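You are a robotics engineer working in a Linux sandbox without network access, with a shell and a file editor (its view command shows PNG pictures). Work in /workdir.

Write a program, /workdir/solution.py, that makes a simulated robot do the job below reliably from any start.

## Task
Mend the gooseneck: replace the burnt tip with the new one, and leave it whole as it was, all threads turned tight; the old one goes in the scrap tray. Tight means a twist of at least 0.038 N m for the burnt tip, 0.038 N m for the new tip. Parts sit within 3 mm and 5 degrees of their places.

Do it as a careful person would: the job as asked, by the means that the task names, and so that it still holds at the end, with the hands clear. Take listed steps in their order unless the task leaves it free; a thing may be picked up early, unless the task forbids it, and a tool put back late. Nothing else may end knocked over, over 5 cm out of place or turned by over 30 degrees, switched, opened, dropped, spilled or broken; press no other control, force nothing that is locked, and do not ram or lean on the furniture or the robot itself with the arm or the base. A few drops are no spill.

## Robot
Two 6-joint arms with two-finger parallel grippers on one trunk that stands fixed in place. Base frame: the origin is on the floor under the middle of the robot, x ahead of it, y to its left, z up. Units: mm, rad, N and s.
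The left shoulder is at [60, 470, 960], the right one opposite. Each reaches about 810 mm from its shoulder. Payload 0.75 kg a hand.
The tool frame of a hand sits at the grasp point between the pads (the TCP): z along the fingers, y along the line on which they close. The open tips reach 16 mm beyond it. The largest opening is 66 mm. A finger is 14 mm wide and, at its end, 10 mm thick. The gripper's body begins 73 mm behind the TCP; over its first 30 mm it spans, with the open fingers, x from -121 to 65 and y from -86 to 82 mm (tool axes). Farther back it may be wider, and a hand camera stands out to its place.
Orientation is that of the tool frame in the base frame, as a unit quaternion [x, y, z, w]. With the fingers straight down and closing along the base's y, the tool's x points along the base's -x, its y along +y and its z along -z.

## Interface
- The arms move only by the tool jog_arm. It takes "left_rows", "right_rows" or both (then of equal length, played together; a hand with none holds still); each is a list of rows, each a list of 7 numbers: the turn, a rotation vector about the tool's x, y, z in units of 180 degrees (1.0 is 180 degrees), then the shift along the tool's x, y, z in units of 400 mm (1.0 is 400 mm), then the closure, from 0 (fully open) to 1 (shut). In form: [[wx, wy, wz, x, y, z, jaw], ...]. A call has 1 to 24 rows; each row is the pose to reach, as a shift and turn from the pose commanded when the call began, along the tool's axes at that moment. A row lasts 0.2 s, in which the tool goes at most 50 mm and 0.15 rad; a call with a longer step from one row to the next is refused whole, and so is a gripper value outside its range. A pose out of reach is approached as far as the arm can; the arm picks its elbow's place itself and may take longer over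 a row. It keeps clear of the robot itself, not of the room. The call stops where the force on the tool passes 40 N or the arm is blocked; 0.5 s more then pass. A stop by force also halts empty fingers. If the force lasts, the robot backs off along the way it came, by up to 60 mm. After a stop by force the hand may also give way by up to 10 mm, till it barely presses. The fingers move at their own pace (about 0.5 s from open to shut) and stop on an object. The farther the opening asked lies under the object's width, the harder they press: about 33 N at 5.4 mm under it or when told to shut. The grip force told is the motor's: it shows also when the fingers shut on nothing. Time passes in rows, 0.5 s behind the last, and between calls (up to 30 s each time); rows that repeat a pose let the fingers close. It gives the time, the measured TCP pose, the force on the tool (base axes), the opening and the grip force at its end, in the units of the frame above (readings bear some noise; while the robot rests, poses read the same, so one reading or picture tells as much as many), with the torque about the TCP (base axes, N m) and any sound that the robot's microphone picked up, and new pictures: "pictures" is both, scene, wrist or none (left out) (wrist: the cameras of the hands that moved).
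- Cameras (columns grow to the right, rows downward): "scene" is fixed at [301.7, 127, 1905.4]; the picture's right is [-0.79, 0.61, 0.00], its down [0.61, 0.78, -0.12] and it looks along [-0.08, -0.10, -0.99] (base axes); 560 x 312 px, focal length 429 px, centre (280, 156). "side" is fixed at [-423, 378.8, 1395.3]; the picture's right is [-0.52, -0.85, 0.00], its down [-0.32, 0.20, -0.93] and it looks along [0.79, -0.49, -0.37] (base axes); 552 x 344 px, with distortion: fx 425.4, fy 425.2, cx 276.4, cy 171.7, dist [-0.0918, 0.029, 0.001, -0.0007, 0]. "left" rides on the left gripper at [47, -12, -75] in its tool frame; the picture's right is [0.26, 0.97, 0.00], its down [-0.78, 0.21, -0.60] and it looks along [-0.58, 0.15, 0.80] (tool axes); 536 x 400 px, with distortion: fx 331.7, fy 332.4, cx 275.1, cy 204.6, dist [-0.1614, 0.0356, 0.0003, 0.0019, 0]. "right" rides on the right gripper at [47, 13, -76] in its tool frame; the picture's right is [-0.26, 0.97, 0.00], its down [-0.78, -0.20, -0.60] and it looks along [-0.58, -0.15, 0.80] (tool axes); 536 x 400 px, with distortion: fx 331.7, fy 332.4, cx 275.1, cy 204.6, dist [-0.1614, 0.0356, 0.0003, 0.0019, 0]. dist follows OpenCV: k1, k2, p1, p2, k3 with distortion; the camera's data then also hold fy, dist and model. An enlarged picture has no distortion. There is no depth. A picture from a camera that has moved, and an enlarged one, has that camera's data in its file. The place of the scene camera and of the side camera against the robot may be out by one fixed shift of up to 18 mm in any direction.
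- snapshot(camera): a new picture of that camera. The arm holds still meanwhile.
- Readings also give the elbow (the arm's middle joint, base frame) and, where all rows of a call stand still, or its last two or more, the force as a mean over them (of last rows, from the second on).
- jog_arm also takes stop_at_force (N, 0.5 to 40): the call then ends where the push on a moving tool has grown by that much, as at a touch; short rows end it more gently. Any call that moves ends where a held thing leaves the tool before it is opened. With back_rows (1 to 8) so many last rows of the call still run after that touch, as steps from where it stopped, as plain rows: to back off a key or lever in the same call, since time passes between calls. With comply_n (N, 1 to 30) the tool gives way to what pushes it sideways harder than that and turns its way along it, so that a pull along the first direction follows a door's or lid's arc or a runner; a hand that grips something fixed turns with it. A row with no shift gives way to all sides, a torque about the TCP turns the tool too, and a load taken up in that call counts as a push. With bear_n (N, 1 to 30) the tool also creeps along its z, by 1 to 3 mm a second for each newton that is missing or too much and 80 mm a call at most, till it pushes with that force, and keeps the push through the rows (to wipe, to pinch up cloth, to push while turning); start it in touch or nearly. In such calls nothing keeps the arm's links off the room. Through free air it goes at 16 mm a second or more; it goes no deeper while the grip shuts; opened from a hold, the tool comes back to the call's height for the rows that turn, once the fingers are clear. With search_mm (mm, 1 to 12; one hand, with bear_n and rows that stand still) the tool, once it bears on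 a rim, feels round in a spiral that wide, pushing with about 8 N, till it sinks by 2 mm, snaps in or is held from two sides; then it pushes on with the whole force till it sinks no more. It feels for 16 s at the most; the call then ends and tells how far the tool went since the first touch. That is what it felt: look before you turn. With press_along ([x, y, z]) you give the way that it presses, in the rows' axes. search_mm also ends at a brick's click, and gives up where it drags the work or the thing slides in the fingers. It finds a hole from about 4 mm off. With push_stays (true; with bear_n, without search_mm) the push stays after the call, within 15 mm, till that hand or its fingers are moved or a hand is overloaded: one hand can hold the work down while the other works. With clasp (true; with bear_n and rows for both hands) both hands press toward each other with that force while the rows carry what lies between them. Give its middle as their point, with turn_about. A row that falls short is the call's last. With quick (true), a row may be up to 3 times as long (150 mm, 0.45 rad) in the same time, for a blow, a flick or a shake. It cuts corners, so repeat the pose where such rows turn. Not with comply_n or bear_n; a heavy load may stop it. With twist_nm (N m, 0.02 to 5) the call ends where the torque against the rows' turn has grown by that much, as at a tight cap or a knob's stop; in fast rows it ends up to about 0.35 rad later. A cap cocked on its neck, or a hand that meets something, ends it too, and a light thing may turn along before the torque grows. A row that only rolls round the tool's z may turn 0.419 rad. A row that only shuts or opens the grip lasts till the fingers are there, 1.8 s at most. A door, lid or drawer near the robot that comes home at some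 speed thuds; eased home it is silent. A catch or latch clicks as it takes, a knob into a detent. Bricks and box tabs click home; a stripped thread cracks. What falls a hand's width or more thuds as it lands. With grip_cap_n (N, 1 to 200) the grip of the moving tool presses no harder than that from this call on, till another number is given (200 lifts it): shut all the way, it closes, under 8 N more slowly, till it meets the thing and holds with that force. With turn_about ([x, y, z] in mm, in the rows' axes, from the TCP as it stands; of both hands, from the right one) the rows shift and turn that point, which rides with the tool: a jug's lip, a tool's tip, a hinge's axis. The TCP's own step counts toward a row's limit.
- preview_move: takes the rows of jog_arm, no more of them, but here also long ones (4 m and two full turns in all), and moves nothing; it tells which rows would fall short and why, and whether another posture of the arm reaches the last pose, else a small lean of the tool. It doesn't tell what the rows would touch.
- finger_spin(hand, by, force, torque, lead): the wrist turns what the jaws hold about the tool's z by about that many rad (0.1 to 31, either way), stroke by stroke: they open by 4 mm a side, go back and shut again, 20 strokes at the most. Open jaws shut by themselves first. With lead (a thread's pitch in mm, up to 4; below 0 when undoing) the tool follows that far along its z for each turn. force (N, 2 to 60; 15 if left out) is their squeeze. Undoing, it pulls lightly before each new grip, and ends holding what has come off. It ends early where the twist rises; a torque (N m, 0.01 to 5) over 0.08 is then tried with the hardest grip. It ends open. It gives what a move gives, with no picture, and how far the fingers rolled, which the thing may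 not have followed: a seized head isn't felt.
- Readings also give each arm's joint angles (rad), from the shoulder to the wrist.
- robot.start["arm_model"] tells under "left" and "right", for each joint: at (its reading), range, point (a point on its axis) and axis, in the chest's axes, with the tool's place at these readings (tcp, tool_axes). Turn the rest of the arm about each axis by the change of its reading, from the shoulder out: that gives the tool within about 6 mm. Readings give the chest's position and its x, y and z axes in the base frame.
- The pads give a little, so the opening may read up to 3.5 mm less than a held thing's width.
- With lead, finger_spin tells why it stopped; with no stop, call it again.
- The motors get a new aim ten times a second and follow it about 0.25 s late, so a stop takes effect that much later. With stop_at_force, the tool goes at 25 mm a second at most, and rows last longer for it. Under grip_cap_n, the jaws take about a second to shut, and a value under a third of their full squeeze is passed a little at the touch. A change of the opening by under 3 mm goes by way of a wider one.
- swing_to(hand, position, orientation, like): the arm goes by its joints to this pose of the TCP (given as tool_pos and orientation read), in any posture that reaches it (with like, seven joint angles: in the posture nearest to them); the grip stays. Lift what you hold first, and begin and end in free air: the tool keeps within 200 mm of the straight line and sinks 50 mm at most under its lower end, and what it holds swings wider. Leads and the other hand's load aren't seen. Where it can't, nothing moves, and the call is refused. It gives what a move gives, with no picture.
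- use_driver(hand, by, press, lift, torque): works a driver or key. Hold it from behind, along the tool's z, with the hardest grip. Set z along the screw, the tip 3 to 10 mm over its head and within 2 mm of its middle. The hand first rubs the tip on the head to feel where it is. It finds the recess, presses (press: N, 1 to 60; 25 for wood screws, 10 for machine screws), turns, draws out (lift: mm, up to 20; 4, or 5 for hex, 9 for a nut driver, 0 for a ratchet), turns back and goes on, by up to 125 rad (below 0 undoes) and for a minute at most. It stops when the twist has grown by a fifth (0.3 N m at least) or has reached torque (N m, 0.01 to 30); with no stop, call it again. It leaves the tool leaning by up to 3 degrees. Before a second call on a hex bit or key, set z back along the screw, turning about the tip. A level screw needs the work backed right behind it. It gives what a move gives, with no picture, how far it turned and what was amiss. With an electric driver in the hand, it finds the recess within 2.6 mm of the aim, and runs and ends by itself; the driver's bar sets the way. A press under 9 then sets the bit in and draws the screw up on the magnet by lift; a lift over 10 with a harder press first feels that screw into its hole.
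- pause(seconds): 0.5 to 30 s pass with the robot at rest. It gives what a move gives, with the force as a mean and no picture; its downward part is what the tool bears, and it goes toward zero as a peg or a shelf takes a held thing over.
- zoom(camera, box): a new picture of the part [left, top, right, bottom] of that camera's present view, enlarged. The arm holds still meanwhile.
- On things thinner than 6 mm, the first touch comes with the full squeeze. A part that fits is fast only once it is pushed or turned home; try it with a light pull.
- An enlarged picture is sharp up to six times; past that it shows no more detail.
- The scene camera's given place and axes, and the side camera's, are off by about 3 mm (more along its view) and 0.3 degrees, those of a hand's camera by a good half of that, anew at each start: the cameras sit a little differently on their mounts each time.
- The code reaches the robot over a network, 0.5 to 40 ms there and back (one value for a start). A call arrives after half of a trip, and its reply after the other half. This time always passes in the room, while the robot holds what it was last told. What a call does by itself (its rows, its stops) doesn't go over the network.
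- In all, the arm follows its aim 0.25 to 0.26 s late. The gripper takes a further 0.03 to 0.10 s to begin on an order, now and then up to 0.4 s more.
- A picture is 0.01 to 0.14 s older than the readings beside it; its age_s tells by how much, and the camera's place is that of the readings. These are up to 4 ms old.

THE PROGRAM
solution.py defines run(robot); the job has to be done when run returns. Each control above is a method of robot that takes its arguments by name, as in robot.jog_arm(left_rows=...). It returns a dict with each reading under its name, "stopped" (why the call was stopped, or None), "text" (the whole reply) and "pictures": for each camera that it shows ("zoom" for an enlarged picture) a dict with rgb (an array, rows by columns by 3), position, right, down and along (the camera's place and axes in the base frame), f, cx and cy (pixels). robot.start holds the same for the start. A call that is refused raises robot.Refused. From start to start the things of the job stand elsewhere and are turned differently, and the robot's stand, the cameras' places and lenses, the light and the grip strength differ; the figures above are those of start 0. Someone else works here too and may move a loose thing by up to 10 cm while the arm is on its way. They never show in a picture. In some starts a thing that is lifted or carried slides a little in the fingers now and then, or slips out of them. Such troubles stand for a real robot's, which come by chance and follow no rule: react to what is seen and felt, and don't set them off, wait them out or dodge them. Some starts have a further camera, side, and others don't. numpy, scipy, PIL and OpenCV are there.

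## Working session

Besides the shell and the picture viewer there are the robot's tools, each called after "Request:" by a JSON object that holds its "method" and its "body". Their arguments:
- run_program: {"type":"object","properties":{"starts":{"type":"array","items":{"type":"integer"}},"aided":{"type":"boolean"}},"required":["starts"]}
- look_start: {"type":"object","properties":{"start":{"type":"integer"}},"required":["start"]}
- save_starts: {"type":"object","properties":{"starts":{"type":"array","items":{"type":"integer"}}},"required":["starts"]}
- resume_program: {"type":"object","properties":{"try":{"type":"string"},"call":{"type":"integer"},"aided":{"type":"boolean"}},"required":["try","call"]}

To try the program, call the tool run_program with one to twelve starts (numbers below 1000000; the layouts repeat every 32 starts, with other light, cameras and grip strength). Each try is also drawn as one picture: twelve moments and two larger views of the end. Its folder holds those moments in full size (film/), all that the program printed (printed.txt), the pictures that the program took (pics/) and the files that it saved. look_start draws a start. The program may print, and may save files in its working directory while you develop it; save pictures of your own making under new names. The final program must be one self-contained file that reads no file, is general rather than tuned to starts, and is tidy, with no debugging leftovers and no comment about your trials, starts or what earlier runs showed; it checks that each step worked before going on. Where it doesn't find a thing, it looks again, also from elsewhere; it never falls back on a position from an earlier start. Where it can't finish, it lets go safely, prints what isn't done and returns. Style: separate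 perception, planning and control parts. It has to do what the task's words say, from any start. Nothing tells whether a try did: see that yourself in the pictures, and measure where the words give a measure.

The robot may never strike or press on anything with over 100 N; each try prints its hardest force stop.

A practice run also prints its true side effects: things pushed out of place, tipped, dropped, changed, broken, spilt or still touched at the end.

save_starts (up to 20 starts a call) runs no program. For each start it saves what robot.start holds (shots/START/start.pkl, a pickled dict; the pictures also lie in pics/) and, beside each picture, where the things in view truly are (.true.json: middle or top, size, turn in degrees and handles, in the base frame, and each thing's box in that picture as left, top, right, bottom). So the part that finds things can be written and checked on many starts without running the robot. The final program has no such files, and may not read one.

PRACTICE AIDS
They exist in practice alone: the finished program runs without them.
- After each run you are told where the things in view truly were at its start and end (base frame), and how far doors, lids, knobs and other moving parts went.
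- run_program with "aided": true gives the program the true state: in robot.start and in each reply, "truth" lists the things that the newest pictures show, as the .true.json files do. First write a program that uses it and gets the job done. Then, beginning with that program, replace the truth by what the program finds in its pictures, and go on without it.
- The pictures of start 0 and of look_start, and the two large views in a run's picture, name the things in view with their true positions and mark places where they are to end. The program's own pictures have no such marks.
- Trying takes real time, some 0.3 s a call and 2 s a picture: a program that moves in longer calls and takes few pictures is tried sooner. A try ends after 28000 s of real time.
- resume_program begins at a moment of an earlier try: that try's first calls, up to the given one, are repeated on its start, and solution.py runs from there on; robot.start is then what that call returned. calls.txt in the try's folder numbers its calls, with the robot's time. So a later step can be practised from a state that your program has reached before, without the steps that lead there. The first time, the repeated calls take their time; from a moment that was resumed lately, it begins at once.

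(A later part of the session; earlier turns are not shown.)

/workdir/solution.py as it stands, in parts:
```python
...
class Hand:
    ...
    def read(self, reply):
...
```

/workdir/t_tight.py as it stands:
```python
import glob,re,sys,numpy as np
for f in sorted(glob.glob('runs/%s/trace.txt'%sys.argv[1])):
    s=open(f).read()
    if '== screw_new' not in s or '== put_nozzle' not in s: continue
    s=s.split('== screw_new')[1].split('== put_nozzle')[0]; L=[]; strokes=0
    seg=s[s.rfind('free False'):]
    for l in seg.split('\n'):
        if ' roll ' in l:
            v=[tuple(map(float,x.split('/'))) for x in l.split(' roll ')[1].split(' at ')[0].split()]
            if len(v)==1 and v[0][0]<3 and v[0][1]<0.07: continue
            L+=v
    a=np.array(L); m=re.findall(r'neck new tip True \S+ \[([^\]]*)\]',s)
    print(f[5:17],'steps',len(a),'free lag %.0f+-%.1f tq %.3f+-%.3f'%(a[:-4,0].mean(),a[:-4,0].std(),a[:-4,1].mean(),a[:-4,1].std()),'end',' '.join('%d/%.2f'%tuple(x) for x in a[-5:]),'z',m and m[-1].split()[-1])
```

Request:
{"method": "run_program", "body": {"starts": [285,288,200,281,287,317,320,319], "aided": true}}

```text
start 285: the program ran to its end; ended at 509 s after 337 calls; force stops 0; side effects: none; picture: runs/043_start285/film.png
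truly, at the start (base frame, mm): new tip middle [449.0, -74.0, 868.0], turned -12.0 degrees; push-on nozzle middle [350.0, 0.0, 975.0], turned -90.0 degrees; scrap top [326.0, 190.0, 854.0], turned -109.0 degrees; scrap tray middle [326.0, 190.0, 862.0], turned -109.0 degrees; wire brush middle [560.0, 50.0, 870.0], turned -85.0 degrees
truly, at the end (base frame, mm): new tip middle [350.0, 0.0, 986.0], turned 120.0 degrees; push-on nozzle middle [350.0, 0.0, 975.0], turned -90.0 degrees; burnt tip middle [330.0, 176.0, 859.0], turned 44.0 degrees; scrap top [326.0, 190.0, 854.0], turned -109.0 degrees; scrap tray middle [326.0, 190.0, 862.0], turned -109.0 degrees
truly, parts that move: torch trigger slides from 0 (shut) to 3 (open) mm: -0 at the start, -0 to -0 on the way, -0 at the end
The gooseneck is mended.

start 288: the program ran to its end; ended at 498 s after 338 calls; force stops 0; side effects: none; picture: runs/043_start288/film.png
truly, at the start (base frame, mm): new tip middle [254.0, 51.0, 868.0], turned -151.0 degrees; push-on nozzle middle [350.0, 0.0, 975.0], turned -90.0 degrees; scrap top [374.0, 188.0, 854.0], turned -68.0 degrees; scrap tray middle [374.0, 188.0, 862.0], turned -68.0 degrees; steel test strip middle [575.0, 300.0, 853.0], turned -95.0 degrees; wire brush middle [560.0, 50.0, 870.0], turned -85.0 degrees
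truly, at the end (base frame, mm): new tip middle [350.0, 0.0, 986.0], turned 31.0 degrees; push-on nozzle middle [349.0, 0.0, 975.0], turned -84.0 degrees; burnt tip middle [380.0, 180.0, 859.0], turned 43.0 degrees; scrap top [374.0, 188.0, 854.0], turned -68.0 degrees; steel test strip middle [580.0, 460.0, 853.0], turned -87.0 degrees; scrap tray middle [374.0, 188.0, 862.0], turned -68.0 degrees; steel test strip middle [575.0, 300.0, 853.0], turned -95.0 degrees
truly, parts that move: torch trigger slides from 0 (shut) to 3 (open) mm: -0 at the start, -0 to -0 on the way, -0 at the end
The gooseneck is mended.

start 200: the program ran to its end; ended at 464 s after 300 calls; force stops 0; side effects: none; picture: runs/043_start200/film.png
truly, at the start (base frame, mm): new tip middle [347.0, -25.0, 868.0], turned -117.0 degrees; push-on nozzle middle [400.0, 50.0, 975.0], turned -90.0 degrees; scrap top [511.0, 195.0, 854.0], turned -78.0 degrees; scrap tray middle [511.0, 195.0, 862.0], turned -78.0 degrees
truly, at the end (base frame, mm): new tip middle [400.0, 50.0, 986.0], turned 77.0 degrees; push-on nozzle middle [400.0, 50.0, 975.0], turned -90.0 degrees; burnt tip middle [501.0, 195.0, 859.0], turned -117.0 degrees; scrap top [511.0, 195.0, 854.0], turned -78.0 degrees
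truly, parts that move: torch trigger slides from 0 (shut) to 3 (open) mm: -0 at the start, -0 to -0 on the way, -0 at the end
The gooseneck is mended.

start 281: the program ran to its end; ended at 484 s after 320 calls; force stops 0; side effects: none; picture: runs/043_start281/film.png
truly, at the start (base frame, mm): new tip middle [339.0, 89.0, 868.0], turned 155.0 degrees; push-on nozzle middle [350.0, -50.0, 975.0], turned -90.0 degrees; burnt tip middle [350.0, -50.0, 986.0], turned -90.0 degrees; scrap top [446.0, 93.0, 854.0], turned -81.0 degrees; scrap tray middle [446.0, 93.0, 862.0], turned -81.0 degrees; wire brush middle [560.0, 0.0, 870.0], turned -85.0 degrees; steel test strip middle [575.0, 250.0, 853.0], turned -95.0 degrees
truly, at the end (base frame, mm): new tip middle [350.0, -50.0, 986.0], turned -69.0 degrees; push-on nozzle middle [350.0, -50.0, 975.0], turned -90.0 degrees; burnt tip middle [440.0, 88.0, 859.0], turned -17.0 degrees; scrap top [446.0, 93.0, 854.0], turned -81.0 degrees; steel test strip middle [580.0, 410.0, 853.0], turned -87.0 degrees
truly, parts that move: torch trigger slides from 0 (shut) to 3 (open) mm: -0 at the start, -0 to -0 on the way, -0 at the end
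The gooseneck is mended.

start 287: the program ran to its end; ended at 494 s after 325 calls; force stops 0; side effects: none; picture: runs/043_start287/film.png
truly, at the start (base frame, mm): new tip middle [307.0, -41.0, 876.0], turned -33.0 degrees; push-on nozzle middle [350.0, -50.0, 975.0], turned -90.0 degrees; burnt tip middle [350.0, -50.0, 986.0], turned -90.0 degrees; scrap top [304.0, 174.0, 854.0], turned -63.0 degrees; scrap tray middle [304.0, 174.0, 862.0], turned -63.0 degrees; wire brush middle [560.0, 0.0, 870.0], turned -85.0 degrees; steel test strip middle [575.0, 250.0, 853.0], turned -95.0 degrees
truly, at the end (base frame, mm): new tip middle [350.0, -50.0, 986.0], turned 152.0 degrees; push-on nozzle middle [350.0, -50.0, 975.0], turned -98.0 degrees; burnt tip middle [303.0, 164.0, 859.0], turned -19.0 degrees; scrap top [304.0, 174.0, 854.0], turned -63.0 degrees; steel test strip middle [580.0, 410.0, 853.0], turned -87.0 degrees; scrap tray middle [304.0, 174.0, 862.0], turned -63.0 degrees
truly, parts that move: torch trigger slides from 0 (shut) to 3 (open) mm: -0 at the start, -0 to -0 on the way, -0 at the end
The gooseneck is mended.

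start 317: the program ran to its end; ended at 592 s after 384 calls; force stops 0; side effects: none; picture: runs/043_start317/film.png
truly, at the start (base frame, mm): new tip middle [449.0, -74.0, 868.0], turned -12.0 degrees; push-on nozzle middle [350.0, 0.0, 975.0], turned -90.0 degrees; scrap top [326.0, 190.0, 854.0], turned -109.0 degrees; scrap tray middle [326.0, 190.0, 862.0], turned -109.0 degrees; wire brush middle [560.0, 50.0, 870.0], turned -85.0 degrees
truly, at the end (base frame, mm): new tip middle [350.0, 0.0, 986.0], turned 144.0 degrees; push-on nozzle middle [350.0, 0.0, 975.0], turned -90.0 degrees; burnt tip middle [329.0, 178.0, 859.0], turned 46.0 degrees; scrap top [326.0, 190.0, 854.0], turned -109.0 degrees; scrap tray middle [326.0, 190.0, 862.0], turned -109.0 degrees; steel test strip middle [575.0, 300.0, 853.0], turned -95.0 degrees
truly, parts that move: torch trigger slides from 0 (shut) to 3 (open) mm: -0 at the start, -0 to -0 on the way, -0 at the end
Mishap in taking the nozzle off: the nozzle did not come off.
The gooseneck is mended.

start 320: the program ran to its end; ended at 1876 s after 900 calls; force stops 0; side effects: none; picture: runs/043_start320/film.png
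truly, at the start (base frame, mm): new tip middle [254.0, 51.0, 868.0], turned -151.0 degrees; push-on nozzle middle [350.0, 0.0, 975.0], turned -90.0 degrees; burnt tip middle [350.0, 0.0, 986.0], turned -90.0 degrees; scrap top [374.0, 188.0, 854.0], turned -68.0 degrees; scrap tray middle [374.0, 188.0, 862.0], turned -68.0 degrees; wire brush middle [560.0, 50.0, 870.0], turned -85.0 degrees; steel test strip middle [575.0, 300.0, 853.0], turned -95.0 degrees
truly, at the end (base frame, mm): new tip middle [254.0, 51.0, 868.0], turned -151.0 degrees; push-on nozzle middle [371.0, 207.0, 873.0], turned -174.0 degrees; burnt tip middle [350.0, 0.0, 986.0], turned -90.0 degrees; scrap top [372.0, 191.0, 854.0], turned -68.0 degrees; steel test strip middle [575.0, 300.0, 853.0], turned -95.0 degrees; welding torch middle [849.0, 267.0, 877.0], turned -30.0 degrees; steel test strip middle [580.0, 460.0, 853.0], turned -87.0 degrees; gas nozzle middle [813.0, 472.0, 877.0], turned -30.0 degrees; wire brush middle [560.0, 50.0, 870.0], turned -85.0 degrees; scrap tray middle [372.0, 191.0, 862.0], turned -68.0 degrees
truly, parts that move: torch trigger slides from 0 (shut) to 3 (open) mm: -0 at the start, -0 to -0 on the way, -0 at the end
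Mishap in taking the nozzle off: the left arm was stopped: stopped in row 13 (left hand): the held thing left the tool; the commanded pose is now the measured one.
^^^^^^^^^^^^^^^^^^^^^^^^^^^^^^^^^^^^^^^^^^^^^^^^^^^^^^^^
  File "/workdir/sol.py", line 1526, in follow
    self.send(aims + ([aims[-1], aims[-1], aims[-1] - lead] if rest else []))
    ~~~~~~~~~^^^^^^^^^^^^^^^^^^^^^^^^^^^^^^^^^^^^^^^^^^^^^^^^^^^^^^^^^^^^^^^^
  File "/workdir/sol.py", line 1507, in send
    reply = self.read(self.robot.jog_arm(**{self.side + "_rows": rows}))
  File "/workdir/devrun.py", line 14, in g
    if after: after(self,r,b,*a,**k)
              ~~~~~^^^^^^^^^^^^^^^^^
  File "/workdir/devrun.py", line 19, in rd
    if len(S['robot'].log)>CAP: raise KeyboardInterrupt('dev cap')
                                ^^^^^^^^^^^^^^^^^^^^^^^^^^^^^^^^^^
KeyboardInterrupt: dev cap

start 319: the program ran to its end; ended at 570 s after 368 calls; force stops 0; side effects: none; picture: runs/043_start319/film.png
truly, at the start (base frame, mm): new tip middle [307.0, -41.0, 876.0], turned -33.0 degrees; push-on nozzle middle [350.0, -50.0, 975.0], turned -90.0 degrees; burnt tip middle [350.0, -50.0, 986.0], turned -90.0 degrees; scrap top [304.0, 174.0, 854.0], turned -63.0 degrees; scrap tray middle [304.0, 174.0, 862.0], turned -63.0 degrees; steel test strip middle [575.0, 250.0, 853.0], turned -95.0 degrees; wire brush middle [560.0, 0.0, 870.0], turned -85.0 degrees
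truly, at the end (base frame, mm): new tip middle [350.0, -50.0, 986.0], turned 179.0 degrees; push-on nozzle middle [350.0, -50.0, 975.0], turned -90.0 degrees; burnt tip middle [289.0, 168.0, 859.0], turned -23.0 degrees; scrap top [304.0, 174.0, 854.0], turned -63.0 degrees; steel test strip middle [580.0, 410.0, 853.0], turned -87.0 degrees; scrap tray middle [304.0, 174.0, 862.0], turned -63.0 degrees
truly, parts that move: torch trigger slides from 0 (shut) to 3 (open) mm: -0 at the start, -0 to -0 on the way, -0 at the end
Mishap in scrapping the burnt tip: the burnt tip is not seen in the tray.
The gooseneck is mended.
```

```bash
cd /workdir; cp old/sol038.py solution.py; cat > t_settle.py <<'E'
import glob,re,sys,numpy as np
for f in sorted(glob.glob('runs/%s/trace.txt'%sys.argv[1])):
    a=np.array([[int(m.group(1)),*map(float,m.group(2).split())] for m in re.finditer(r'settle (\d+) \[([^\]]*)\]',open(f).read())])
    if len(a): print(f[5:17],len(a),'calls %.1f max %d'%(a[:,0].mean(),a[:,0].max()),'xy',np.sort(np.hypot(a[:,1],a[:,2]))[-3:].round(1),'z',np.sort(abs(a[:,3]))[-3:])
E
python3 t_settle.py '039*'; python3 t_settle.py '043*'; python3 t_tight.py '043*'; grep -h '!!' runs/043*/trace.txt | cut -c11- | sort | uniq -c
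```

```text
039_start285 19 calls 4.3 max 6 xy [1.3 1.4 1.8] z [4.1 4.3 4.4]
039_start287 19 calls 3.2 max 6 xy [1.  1.1 1.7] z [1.9 2.3 3.1]
039_start288 19 calls 3.6 max 6 xy [1.4 2.  2.2] z [5.8 6.1 7.5]
043_start200 11 calls 2.5 max 5 xy [0.5 0.6 0.8] z [1.2 1.6 2.1]
043_start281 14 calls 2.2 max 4 xy [1.  1.1 1.3] z [1.5 1.6 1.9]
043_start285 17 calls 3.0 max 7 xy [1.1 1.1 1.3] z [1.5 2.6 2.8]
043_start287 16 calls 2.8 max 6 xy [1.2 1.3 1.4] z [1.5 1.7 2.5]
043_start288 18 calls 3.4 max 8 xy [1. 1. 2.] z [2.2 2.5 3.1]
043_start317 18 calls 3.4 max 7 xy [1.  1.1 1.8] z [2.2 2.9 2.9]
043_start319 15 calls 2.2 max 5 xy [0.9 1.1 1.5] z [1.4 1.4 2.3]
043_start320 1 calls 2.0 max 2 xy [0.3] z [0.7]
043_start200 steps 29 free lag 8+-2.4 tq -0.000+-0.028 end 11/-0.01 10/0.01 8/0.03 17/0.09 12/0.10 z 118.2
043_start281 steps 31 free lag 9+-2.3 tq 0.010+-0.020 end 13/0.05 23/0.09 12/0.05 15/0.07 20/0.07 z 118.2
043_start285 steps 30 free lag 9+-2.4 tq 0.006+-0.015 end 10/-0.01 17/0.06 21/0.06 21/0.12 27/0.19 z 118.1
043_start287 steps 31 free lag 10+-1.8 tq 0.009+-0.025 end 13/0.03 17/0.11 17/0.02 17/0.09 27/0.15 z 118.2
043_start288 steps 29 free lag 6+-2.3 tq -0.001+-0.018 end 5/0.02 8/0.01 8/0.05 19/0.10 17/0.09 z 118.2
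043_start317 steps 30 free lag 8+-2.9 tq 0.013+-0.022 end 10/-0.02 8/0.06 21/0.10 16/0.09 13/0.07 z 118.2
043_start319 steps 30 free lag 10+-1.8 tq 0.015+-0.023 end 10/0.01 13/0.02 23/0.16 23/0.10 18/0.10 z 118.2
      8 !! pop None
      7 !! snap None
      1 !! thud stopped in row 13 (left hand): the held thing left the tool; the commanded pose is now the measured one
```

View /workdir/runs/043_start320/film.png

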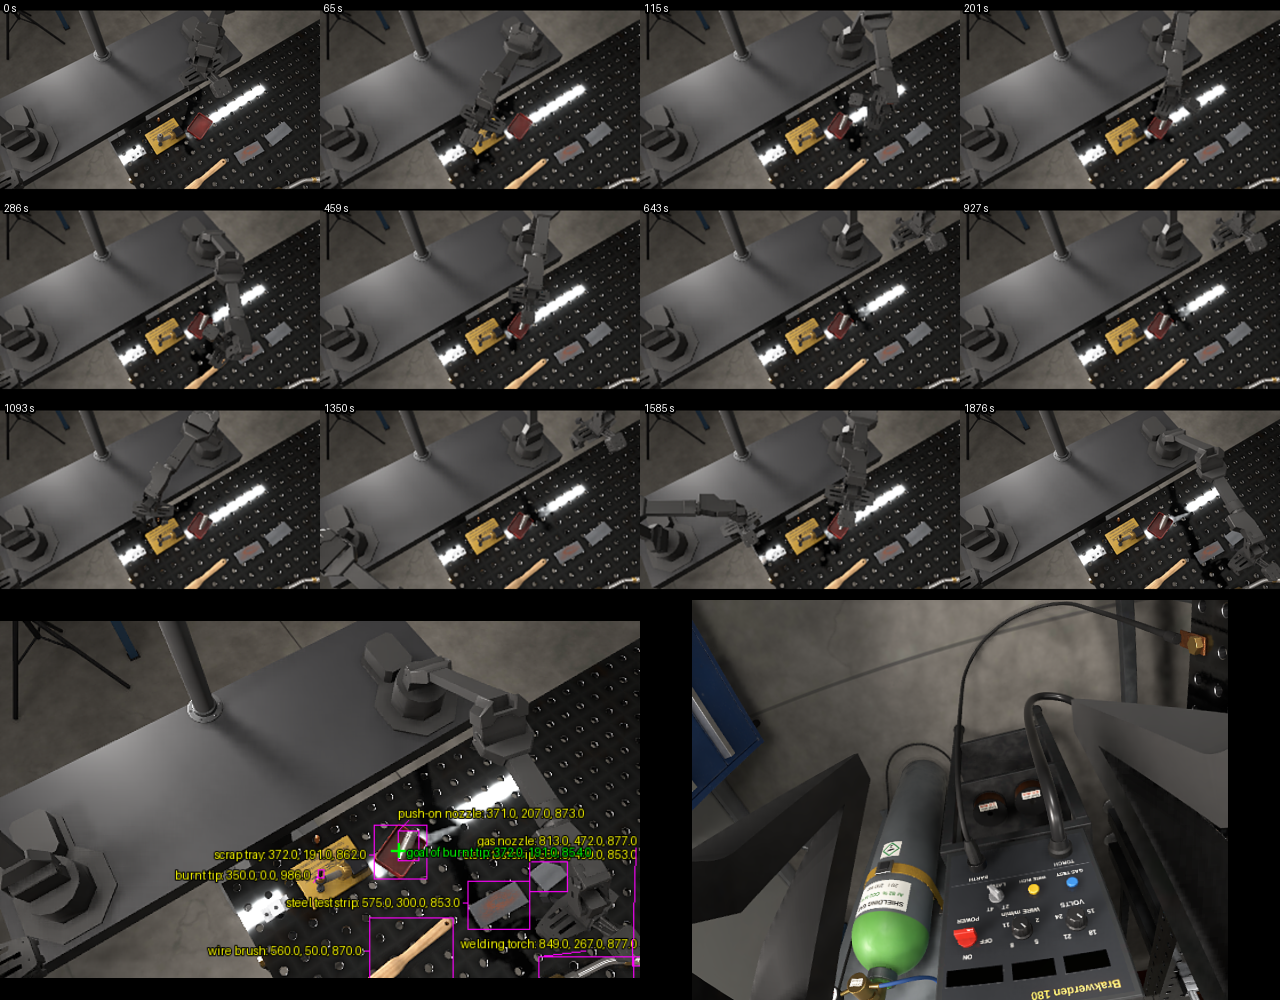

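```bash
cd /workdir; grep -v ' look ' runs/043_start320/trace.txt | cut -c1-170 | head -50; cat src/n_scout.py
```

```text
  0   0.0 == survey real 7
  6   5.1 tray [371.5 189.3 849. ] ax[ 0.   0.  57.3] squares 25 clutter 1
 17  29.9 G [347.3   1.  849. ] scene [350.5   0.3 849. ] table 849.0432467886867
 17  29.9 neck nozzle True 0.92/0.82 [ 0.   0.  92.2] ax[ 0.2  0.1 57.3]
 25  41.9 measure new tip [-93.2  50.7  18.1] True 0.87/0.94 [-95.9  50.5  -0. ] ax[-0.   0.  57.3]
 25  41.9 == take_nozzle_off real 112
 25  41.9 pick left nozzle [ 0.   0.  92.3] ax[ 0.   0.  57.3] lean 10 cost 1.5 [-1.   0.6  0.7 -0.   1.7  0. ]
 31  66.2 confirm True 0.94/0.75 [ 0.2 -0.   0. ]
 37  73.5 settle 2 [ 0.3  0.  -0.7] F [-2.1  2.  -2.5]
 38  74.5 shut nozzle 23.2 hold [ 5.2 -0.  34.9] [ -9.9   0.  -56.4]
 39  77.2 !! pop None
 42  78.2 hold q 0.93/0.46 [ 4.9  0.1 35.2] [ -9.8   0.  -56.5] foot [  0.1   0.1 113.6]
 44  94.1 !! thud stopped in row 13 (left hand): the held thing left the tool; the commanded pose is now the measured one
 44  94.1 PRINT Mishap in taking the nozzle off: the left arm was stopped: stopped in row 13 (left hand): the held thing left the tool; the commanded pose is now the meas
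 46  97.0 release [127.1 126.4  70.3] ax[ 0.4 -0.3 57.3] F [ 1.4 -1.2 -0.5]
 68 129.4 measure nozzle [ 21.3 209.3  12. ] False 0.40/0.65 False
 81 155.6 measure nozzle [ 14.4 220.7  32.5] False 0.36/0.68 False
 93 177.8 measure nozzle [ 21.9 126.1  12. ] False 0.39/0.15 False
106 205.0 measure nozzle [ 13.3 224.2  32.5] False 0.30/0.87 False
119 235.1 measure nozzle [ 35.1 124.3  12. ] False 0.33/0.04 False
143 271.2 measure nozzle [427.2 186.9  12. ] False 0.20/0.95 False
156 300.3 measure nozzle [ 48.3 103.1  32.5] False 0.26/0.32 False
171 329.2 measure nozzle [ 163.9 -174.8   12. ] False 0.33/0.01 False
188 369.0 measure nozzle [ 151.6 -240.6   12. ] False 0.27/0.83 False
209 422.5 measure nozzle [156.3 132.5  12. ] False 0.28/0.04 False
221 445.6 measure nozzle [ 53.4 111.7  12. ] False 0.19/0.02 False
237 474.2 measure nozzle [ 25.8 210.7  12. ] False 0.38/0.84 False
261 530.4 measure nozzle [  52.8 -281.9   12. ] False 0.19/0.97 False
275 561.7 measure nozzle [-18.8 168.4  12. ] False 0.32/0.16 False
291 589.5 measure nozzle [397.8  13.6  12. ] False 0.41/0.76 False
306 620.7 measure nozzle [ 394.8 -112.7   12. ] False 0.23/0.76 False
326 670.0 measure nozzle [ 100.9 -287.3   12. ] False 0.35/0.92 False
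339 693.6 measure nozzle [ 288.1 -279.2   12. ] False 0 False
356 722.5 measure nozzle [402.1 -61.4  12. ] False 0.53/0.69 False
368 742.2 measure nozzle [ 391.8 -122.3   12. ] False 0.32/0.63 False
386 784.3 measure nozzle [ 20.4 252.9  12. ] False 0.36/0.35 False
404 822.4 measure nozzle [402.3  58.6  12. ] False 0.26/0.83 False
422 860.7 measure nozzle [ 119.1 -247.7   12. ] False 0.28/0.80 False
440 908.1 measure nozzle [ 29.7 248.4  12. ] False 0.27/0.74 False
457 943.5 measure nozzle [400.6  44.2  12. ] False 0.38/0.83 False
472 965.7 measure nozzle [435.6 366.4  12. ] False 0.29/0.86 False
490 1006.1 measure nozzle [468.6 447.4  12. ] False 0.30/0.90 False
504 1037.2 measure nozzle [ 37.2 107.2  12. ] False 0.28/0.79 False
522 1073.4 measure nozzle [-127.2 -129.6   12. ] False 0.27/1.00 False
536 1110.0 measure nozzle [-129.9   35.6   12. ] False 0.30/0.99 False
552 1141.0 measure nozzle [217.2 246.4  12. ] False 0.28/0.71 False
565 1163.7 measure nozzle [218.2 245.5  12. ] False 0.34/0.71 False
582 1202.4 measure nozzle [ 165.1 -174.8   12. ] False 0.15/0.27 False
595 1227.5 measure nozzle [ 153.1 -242.1   12. ] False 0.23/0.94 False
616 1282.2 measure nozzle [  -5.9 -182.1   12. ] False 0.21/1.00 False
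# ======================================================================================================
# Control: going to look
# ======================================================================================================

AHEAD = np.array([500.0, 0.0, 860.0])      # roughly the middle of the work top


class Scout:
    """Moves the cameras about and keeps the model of the room up to date."""

    def __init__(self, robot):
        self.robot = robot
        self.scene = View(robot.start["pictures"]["scene"])
        self.scene_gains = white_balance(robot.start["pictures"]["scene"])
        self.table = find_table(self.scene, AHEAD)
        self.hands = [Hand(robot, side, self.table) for side in ("left", "right")]
        self.room = self.first_overview = None

    def other(self, hand):
        return self.hands[1 - self.hands.index(hand)]

    def holder(self, part):
        return next((hand for hand in self.hands if hand.held is part), None)

    def travel(self, hand, joints):
        load = hand.held and hand.held.shape.surface(hand.hold, step=8.0)
        hand.follow(Planner(hand, self.room).route(joints, load) if self.room else [joints])

    def park(self):
        for hand in self.hands:
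            if hand.located and not hand.parked:
                self.travel(hand, PARKED + hand.errors[:6])
            if hand.adrift or not hand.parked:
                hand.swing(PARKED - SAG)

    def overview(self):
        """The scene camera's picture at twice its size, with the arms out of the way."""
        self.park()
        width, height = (int(size) // 2 for size in self.scene.size)
        tiles = [[self.robot.zoom(camera="scene", box=[x, y, x + width, y + height])["pictures"]["zoom"]
                  for x in (0, width)] for y in (0, height)]
        rgb = np.vstack([np.hstack([tile["rgb"] for tile in row]) for row in tiles])
        return View({**tiles[0][0], "rgb": rgb}, gains=self.scene_gains)

    def sweep(self, hand, target):
        """Views from a safe height toward a target and to both sides of it."""
        heading = np.arctan2(*(target - hand.shoulder)[1::-1])
        for turned, out in ((0, 330), (-0.45, 330), (0.45, 330), (-0.2, 430), (0.25, 430)):
            place = np.r_[(hand.shoulder + out * level(heading + turned))[:2], self.table.z + 260]
            self.travel(hand, hand.joints_for(pose(about(2, heading + turned) @ about(1, np.pi), place)))
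            view = hand.look()
            if view.aligned:
                yield view

    def take_over(self, hand):
        """Parks the other hand; a hand's first look settles which hole is which by the gooseneck's plate."""
        if not self.other(hand).parked:
            self.park()
        if hand.located:
            return
        for view in self.sweep(hand, self.room.gooseneck[:3, 3]):
            seen = find_gooseneck(view, self.table, self.room.gooseneck[:3, 3], 80)
            if seen is not None:
                jump = self.table.nearest_hole(self.table.at([0, 0]) + self.room.gooseneck[:3, 3] - seen[:3, 3])
                hand.errors[6:] += jump - self.table.at([0, 0])
                view.T = hand.tool @ hand.mount
                self.room.chart.add_squares(view)
                return
        raise Trouble(f"the {hand.side} camera does not make out the table")

    def nearest_hand(self, point):
        return min(self.hands, key=lambda hand: np.linalg.norm((point - hand.shoulder)[:2]) - 300 * hand.located)

    def survey(self, nozzle, burnt_tip, new_tip):
        """Builds the model of the room and gives the hand that is to do the job."""
        overview = self.first_overview = self.overview()
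        views = chain([overview], *(self.sweep(hand, AHEAD) for hand in self.hands))
        frames = (find_gooseneck(view, self.table, AHEAD, 450) for view in views)
        frame = next((frame for frame in frames if frame is not None), None)
        if frame is None:
            raise Trouble("the gooseneck is nowhere to be seen")
        near = frame[:3, 3]
        self.room = room = Room(self.table, frame, Chart(self.table, near), [nozzle, burnt_tip, new_tip])
        room.chart.add_squares(overview)
        room.chart.add_clutter(overview)
        nozzle.frame, nozzle.resting = room.on_axis(NOZZLE_SEAT), True
        self.find_tray(overview)
        hand = min(self.hands, key=lambda hand: np.linalg.norm(0.9 * near + 0.1 * room.tray[:3, 3] - hand.shoulder))
        self.take_over(hand)
        room.chart.add_clutter(hand.last_view)
        if not self.find_on_neck(hand, nozzle, reach=12, heights=[0.0]):
            raise Mishap("the nozzle is not seen on the gooseneck")
        room.gooseneck = pose(frame[:3, :3], np.r_[nozzle.frame[:2, 3], self.table.z])
        nozzle.frame = room.on_axis(NOZZLE_SEAT)
        burnt_tip.frame, burnt_tip.resting = room.on_axis(TIP_SEAT), True
        self.find(new_tip)
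        return hand

    def searching_views(self, near, overview=None):
        """The overview, then views from the hands all round a place."""
        yield overview or self.overview()
        hand, eyes = self.nearest_hand(near), []
        self.take_over(hand)
        for _ in range(3):
            if self.go_and_look(hand, near[None] + 25 * UP, eyes):
                yield hand.last_view
        for hand in sorted(self.hands, key=lambda other: other is not hand):
            self.take_over(hand)
            yield from self.sweep(hand, self.room.gooseneck[:3, 3])

    def find_tray(self, overview=None):
        near = self.room.gooseneck[:3, 3]
        for view in self.searching_views(near, overview):
            self.room.tray = find_tray(view, self.table, near, 500)
            if self.room.tray is not None:
                return
        raise Trouble("the scrap tray is nowhere to be seen")

    def check_tray(self, view):
        """Follows the tray if this view shows it somewhere else. Tells whether it shows it."""
        tray = self.room.tray
        seen = find_tray(view, self.table, tray[:3, 3], 130)
        if seen is None:
            return shows_tray(view, tray)
        if np.linalg.norm(seen[:3, 3] - tray[:3, 3]) > (5 if tray_share(view, seen) > 0.6 else 25):
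            self.room.tray = seen
        return True

    def go_and_look(self, hand, points, eyes, *ignored):
        """Looks at points from another side than the eyes before. Tells whether the view can be used."""
        joints = Planner(hand, self.room).view(points, eyes, self.room.obstacles(*ignored))
        if joints is None:
            return False
        if not hand.held and hand.closure > 0:
            hand.grip(FULL_OPENING)
        self.travel(hand, joints)
        view = hand.look()
        eyes.append(view.eye)
        if view.aligned:
            self.room.chart.add_squares(view)
        return view.aligned

    def close_pairs(self, hand, part, points, radius):
        """Pairs of enlarged views of the points where a part may be."""
        eyes, views = [], []
        for _ in range(4):
            if self.go_and_look(hand, points, eyes, part):
                views.append(hand.enlarge(points.mean(0), radius))
                if len(views) > 1:
                    yield views[-2:]

    def find_on_neck(self, hand, part, reach=3, heights=None):
        """Measures a part that sits on the gooseneck, at any depth. Tells whether it is there."""
        seat, length = self.room.on_axis(part.seat), part.shape.length
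        points = apply(seat, grid(0, 0, np.linspace(0.5, 1.2, 4) * length))
        for views in islice(self.close_pairs(hand, part, points, 0.55 * length + 12), 2):
            finder = RoundFinder(views, part.shape, part.colour)
            fit = finder.upright(seat, reach, heights or np.arange(-1.5, 0.4 * length, 1.5))
            if finder.proves(fit):
                part.frame, part.resting = fit.frame, True
                return True
        return False

    def hide_others(self, view, part):
        """Keeps the parts whose places are known from being taken for this one."""
        for other in self.room.parts:
            if other.resting and other is not part:
                view.hide(other.shape.surface(other.frame), margin=2)
        return view

    def leads(self, part, near, possible):
        """Places where a part may be. If it is lost, those where the overview has changed come first."""
        lost = part.frame is not None
        overview = self.overview() if lost else self.first_overview
        if lost:
            change = changes(overview, self.first_overview)
            spread_change = ndimage.maximum_filter(change, 25)

            def likely(point):
                unchanged = overview.shows(point) and sample(spread_change, overview.project(point)) < 0.5
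                return possible(point) and not (unchanged and np.linalg.norm(point - near) > 40)

            overview.hide(NOZZLE.surface(self.room.on_axis(NOZZLE_SEAT)))
            finder = RoundFinder([self.hide_others(overview, part)], part.shape, lambda view: change)
            yield from finder.candidates(self.table, near, 400, possible)[:3]
        for accept in (likely if lost else possible, possible):
            for view in self.searching_views(near, overview):
                yield from RoundFinder([view], part.shape, part.colour).candidates(self.table, near, 400, accept)[:2]
            overview = None

    def find(self, part):
        """Searches for a part whose place is not known."""
        room, refuted = self.room, []
        if part.resting or self.holder(part):
            return
        near = room.gooseneck[:3, 3] if part.frame is None else np.r_[part.middle[:2], self.table.z]
        if part.frame is not None and room.on_neck(part, reach=80) and room.seat_is_free(part):
            hand = self.nearest_hand(room.gooseneck[:3, 3])
            self.take_over(hand)
            if self.find_on_neck(hand, part):
                return

        def possible(point):
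            refuted_twice = sum(np.linalg.norm((point - other)[:2]) < 12 for other in refuted) > 1
            return room.on_table(point) and not room.taken(point) and not refuted_twice

        for middle in self.leads(part, near, possible):
            if possible(middle) and self.measure(part, middle):
                return
            refuted.append(middle)
        raise Trouble(f"the {part.name} is nowhere to be seen")

    def measure(self, part, middle, reach=12):
        """Measures a part that may rest within a reach of a point. Tells whether it is there."""
        hand, length = self.nearest_hand(middle), part.shape.length
        self.take_over(hand)
        points = np.r_[middle[:2], self.table.z + 13] + length / 4 * np.r_[np.eye(3), -np.eye(2, 3)]
        points = points[self.room.obstacles(part).distance(points) > 3]
        if not len(points):
            return False
        for views in islice(self.close_pairs(hand, part, points, 0.55 * length + reach), 2):
            self.check_tray(hand.last_view)
            finder = RoundFinder([self.hide_others(view, part) for view in views], part.shape, part.colour)
            fit = finder.loose(middle, self.table)
            if finder.proves(fit) and not self.room.taken(part.shape.middle(fit.frame)):
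                part.frame, part.resting = self.room.bedded(part, fit.frame), True
                return True
        return False

    def confirm(self, hand, part):
        """Measures a part again from the hand that hovers over it. Tells whether it is still there."""
        hand.look()
        finder = RoundFinder([hand.enlarge(part.middle, 0.55 * part.shape.length + 6)], part.shape, part.colour)
        fit = finder.nearby(part.frame)
        part.resting = fit.share > 0.7 or finder.proves(fit)
        if part.resting:
            part.frame = fit.frame
        return part.resting

    def check_hold(self, hand):
        """Corrects the tool's pose by the table and measures how the held part sits in the fingers."""
        hand.look()
        part, frame, near_finger = hand.held, hand.tool @ hand.hold, np.sign(hand.mount[1, 3])
        view = hand.enlarge(part.shape.middle(frame), 0.5 * part.shape.length + 4, [near_finger])
        fit = RoundFinder([view], part.shape, part.colour).held(frame, hand.tool[:3, :3])
        if fit.share > 0.4:
            hand.hold = inverse(hand.tool) @ fit.frame
```

```bash
cd /workdir; cat mont.py; python3 -c "
import cv2,numpy as np
ims=[cv2.imread('runs/043_start320/%s.jpg'%n) for n in ('f068_meas0','f068_meas1','f081_meas0','f081_meas1')]
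cv2.imwrite('v/m320.png',np.vstack([np.hstack(ims[:2]),np.hstack(ims[2:])]))"; sed -n '/^class RoundFinder/,$p' src/e_things.py
```

```text
import sys,cv2,numpy as np
def mont(files,out,cols=2,scale=1.0,labels=None):
    ims=[cv2.imread(f) if isinstance(f,str) else f for f in files]
    ims=[cv2.resize(i,None,fx=scale,fy=scale,interpolation=cv2.INTER_CUBIC if scale>1 else cv2.INTER_AREA) for i in ims]
    h=max(i.shape[0] for i in ims); w=max(i.shape[1] for i in ims)
    rows=(len(ims)+cols-1)//cols
    M=np.zeros((rows*h,cols*w,3),np.uint8)
    for k,i in enumerate(ims):
        r,c=divmod(k,cols); M[r*h:r*h+i.shape[0],c*w:c*w+i.shape[1]]=i
        l=labels[k] if labels else (files[k][-28:] if isinstance(files[k],str) else str(k))
        cv2.putText(M,l,(c*w+3,r*h+14),0,0.45,(0,255,255),1)
    cv2.imwrite(out,M)
if __name__=='__main__':
    mont(sys.argv[4:],sys.argv[1],int(sys.argv[2]),float(sys.argv[3]))
class RoundFinder:
    """Finds a round part in a few views that share one frame of reference."""

    def __init__(self, views, shape, colour):
        self.views, self.shape = views, shape
        self.colours = [colour(view) * view.clear for view in views]
        self.known_edges = {}

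    def edges(self, view, blur):
        blur = round(max(blur, 0.75) * 4) / 4
        if (view, blur) not in self.known_edges:
            self.known_edges[view, blur] = Edges(view, blur)
        return self.known_edges[view, blur]

    def search(self, frames, shifts, blur):
        """Each frame under the shift that suits outline and colour best, with a score; the best first."""
        options = []
        for frame in frames:
            score, middle = 0, self.shape.middle(frame)
            for view, colour in zip(self.views, self.colours):
                points, tangents = (a[::2] for a in self.shape.outline(frame, view.eye))
                edges, normals = self.edges(view, blur * view.scale(middle)), across(view, points, tangents)[1]
                score += edges.agreement(view.project(points + shifts[:, None]), normals).mean(1)
                inner = (points[::2] + 0.4 * middle) / 1.4
                score += 0.5 * sample(colour, view.project(inner + shifts[:, None])).mean(1)
            options.append((score.max() / len(self.views), moved(frame, shifts[score.argmax()])))
        return sorted(options, key=lambda option: -option[0])

    def fit(self, frame, axes, doubt, spans=(1.2, 1.2, 0.8, 0.5, 0.5)):
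        """Fits the frame to the edges; doubt is how far it may shift along the axes and turn about them."""
        basis, doubt = pose(axes, self.shape.middle(frame)), np.array(doubt)

        def change(x):
            return basis @ pose(turn(x[3:] * doubt[3:]), x[:3] * doubt[:3]) @ inverse(basis)

        def misfit(x):
            return np.concatenate([weight * ((view.project(apply(change(x), points)) * normals).sum(1) - aim)
                                   for view, points, normals, aim, weight in found] + [0.3 * x])

        x = np.zeros(6)
        for span in spans:
            found, hits = [], []
            for view in self.views:
                scale = view.scale(basis[:3, 3])
                points, tangents = self.shape.outline(change(x) @ frame, view.eye)
                shown = view.shows(points)
                pixels, normals = across(view, points[shown], tangents[shown])
                edges = self.edges(view, 0.25 * span * scale)
                offset, weight = edges.nearest(pixels, normals, max(span * scale, 1.5))
                found.append((view, apply(inverse(change(x)), points[shown]), normals,
                              (pixels * normals).sum(1) + offset, weight / scale / span))
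                hit = (weight > 0.4) & (abs(offset) < max(0.25 * scale, 0.6))
                hits.append(hit.sum() / max(len(hit), 0.7 * len(points)))
            x = least_squares(misfit, x, loss="cauchy", f_scale=0.25).x
        return Fit(change(x) @ frame, np.mean(hits))

    def coloured(self, frame):
        """How much the part, if it is in this frame, shows its own colour."""
        points = apply(frame, grid(0, 0, np.linspace(0.3, 0.9, 9) * self.shape.length))
        points = (points[:, None] + grid(*[spread(0.25, 0.25) * self.shape.width] * 2) @ frame[:3, :3].T).reshape(-1, 3)
        return max(sample(colour, view.project(points)).mean() for view, colour in zip(self.views, self.colours))

    def proves(self, fit):
        return fit.share > 0.56 and self.coloured(fit.frame) > 0.3

    def swivels(self, frame, axis, reach, step=0.087):
        """The frame turned by several angles about an axis through the part's middle."""
        middle = pose(position=self.shape.middle(frame))
        return [middle @ pose(turn(angle * axis)) @ inverse(middle) @ frame for angle in spread(reach, step)]

    def resting(self, middle, ground):
        """The part standing and lying in all directions, with its middle on the first view's ray to a point."""
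        view, length, width = self.views[0], self.shape.length, self.shape.width
        standing, lying = (view.on_plane(view.project(middle), ground + size / 2)[0] for size in (length, width))
        return [pose(position=standing - length / 2 * UP)] + [
            axis_frame(lying - length / 2 * level(angle), level(angle)) for angle in np.radians(range(0, 360, 15))]

    def seeds(self, table, near, reach):
        """Points just over the table where the first view shows a blob of the part's colour, the clearest first."""
        area, height = Area.around(near, reach, 1.5), table.z + self.shape.width / 2
        flat = self.views[0].plan(self.colours[0], area, height)[0]
        blur = 0.3 * self.shape.width / area.step
        blobs = cv2.GaussianBlur(flat, (0, 0), blur) - 0.8 * cv2.GaussianBlur(flat, (0, 0), 4 * blur)
        return area.points(height)[peaks(blobs, 5 * blur, 0.08)]

    def candidates(self, table, near, reach, accept):
        """Middles of the likeliest places in the first view, the best first."""
        steps = spread(self.shape.length / 4, self.shape.length / 24)
        options = [self.search(self.resting(seed, table.z), grid(steps, steps), 0.8)[0]
                   for seed in islice(filter(accept, self.seeds(table, near, reach)), 12)]
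        return [self.shape.middle(frame) for score, frame in sorted(options, key=lambda o: -o[0]) if score > 0.3]

    def loose(self, middle, table):
        """The part where it stands, lies or leans near a point, from two views."""
        seeds = [seed for seed in self.seeds(table, middle, 40)[:2] if np.linalg.norm((seed - middle)[:2]) > 6]
        coarse, fine, doubt = spread(10, 2), spread(2.4, 0.8), [3, 3, 3, 0.1, 0.1, 0.1]
        frames = [frame for seed in [middle, *seeds] for frame in self.resting(seed, table.z)]
        rough = self.search(frames, grid(coarse, coarse, [0, 4, 8]), 1.0)
        frames = [swivelled for _, frame in rough[:5] for turned in self.swivels(frame, UP, 0.09)
                  for swivelled in self.swivels(turned, turned[:3, 1], 0.12, 0.12)]
        starts = self.search(frames, grid(fine, fine, fine), 0.5)
        fit = best(self.fit(frame, np.eye(3), doubt) for _, frame in starts[:4])
        end_for_end = pose(about(1, np.pi), self.shape.length * UP)
        along = grid(0, 0, spread(12, 0.5)) @ fit.frame[:3, :3].T
        starts = self.search([fit.frame, fit.frame @ end_for_end], along, 0.5)
        return best([fit] + [self.fit(frame, np.eye(3), doubt) for _, frame in starts])

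    def upright(self, frame, reach, heights):
        """The part standing, or else askew, within a reach of a frame and at one of these heights over it."""
        shifts, doubt = grid(*[spread(reach, 1)] * 2), [3, 3, 1, 0.03, 0.03, 0.0]
        starts = self.search([moved(frame, height * UP) for height in heights], shifts, 0.6)
        fit = best(self.fit(start, np.eye(3), doubt) for _, start in starts[:4])
        if self.proves(fit):
            return fit
        askew = [tilted for _, start in starts[:6] for leaning in self.swivels(start, start[:3, 0], 0.12, 0.06)
                 for tilted in self.swivels(leaning, start[:3, 1], 0.12, 0.06)]
        return best(self.fit(start, np.eye(3), doubt) for _, start in self.search(askew, shifts, 0.6)[:4])

    def nearby(self, frame):
        """The part on the same ground as in a frame and close to it, from one view."""
        swivel = 0.0 if lean_of(frame) < 0.5 else 0.2
        starts = self.search(self.swivels(frame, UP, swivel), grid(spread(7, 0.7), spread(7, 0.7)), 0.5)
        return best(self.fit(start, np.eye(3), [3, 3, 0, 0, 0, swivel / 2]) for _, start in starts[:2])

    def held(self, frame, axes):
        """The part between the pads, whose normal is the second of the axes; as in the frame unless it has slid."""
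        kept = self.fit(frame, axes, [0.4, 0.2, 0.7, 0.005, 0.01, 0.005], (0.8, 0.5, 0.5))
        along = self.search([frame], grid(0, 0, spread(14, 0.4)) @ frame[:3, :3].T, 0.3)[0][1]
        slid = self.fit(along, axes, [0.4, 0.2, 1.5, 0.005, 0.01, 0.005], (0.8, 0.5, 0.5))
        shifts = grid(spread(6, 0.5), 0, spread(12, 0.5)) @ axes.T
        starts = self.search(self.swivels(frame, axes[:, 1], 0.4, 0.05), shifts, 0.3)
        turned = best(self.fit(start, axes, [3, 0.2, 3, 0.01, 0.1, 0.01], (0.8, 0.5, 0.5)) for _, start in starts[:4])
        return max((kept, 0.12), (slid, 0.08), (turned, 0.0), key=lambda option: option[0].share + option[1])[0]
```

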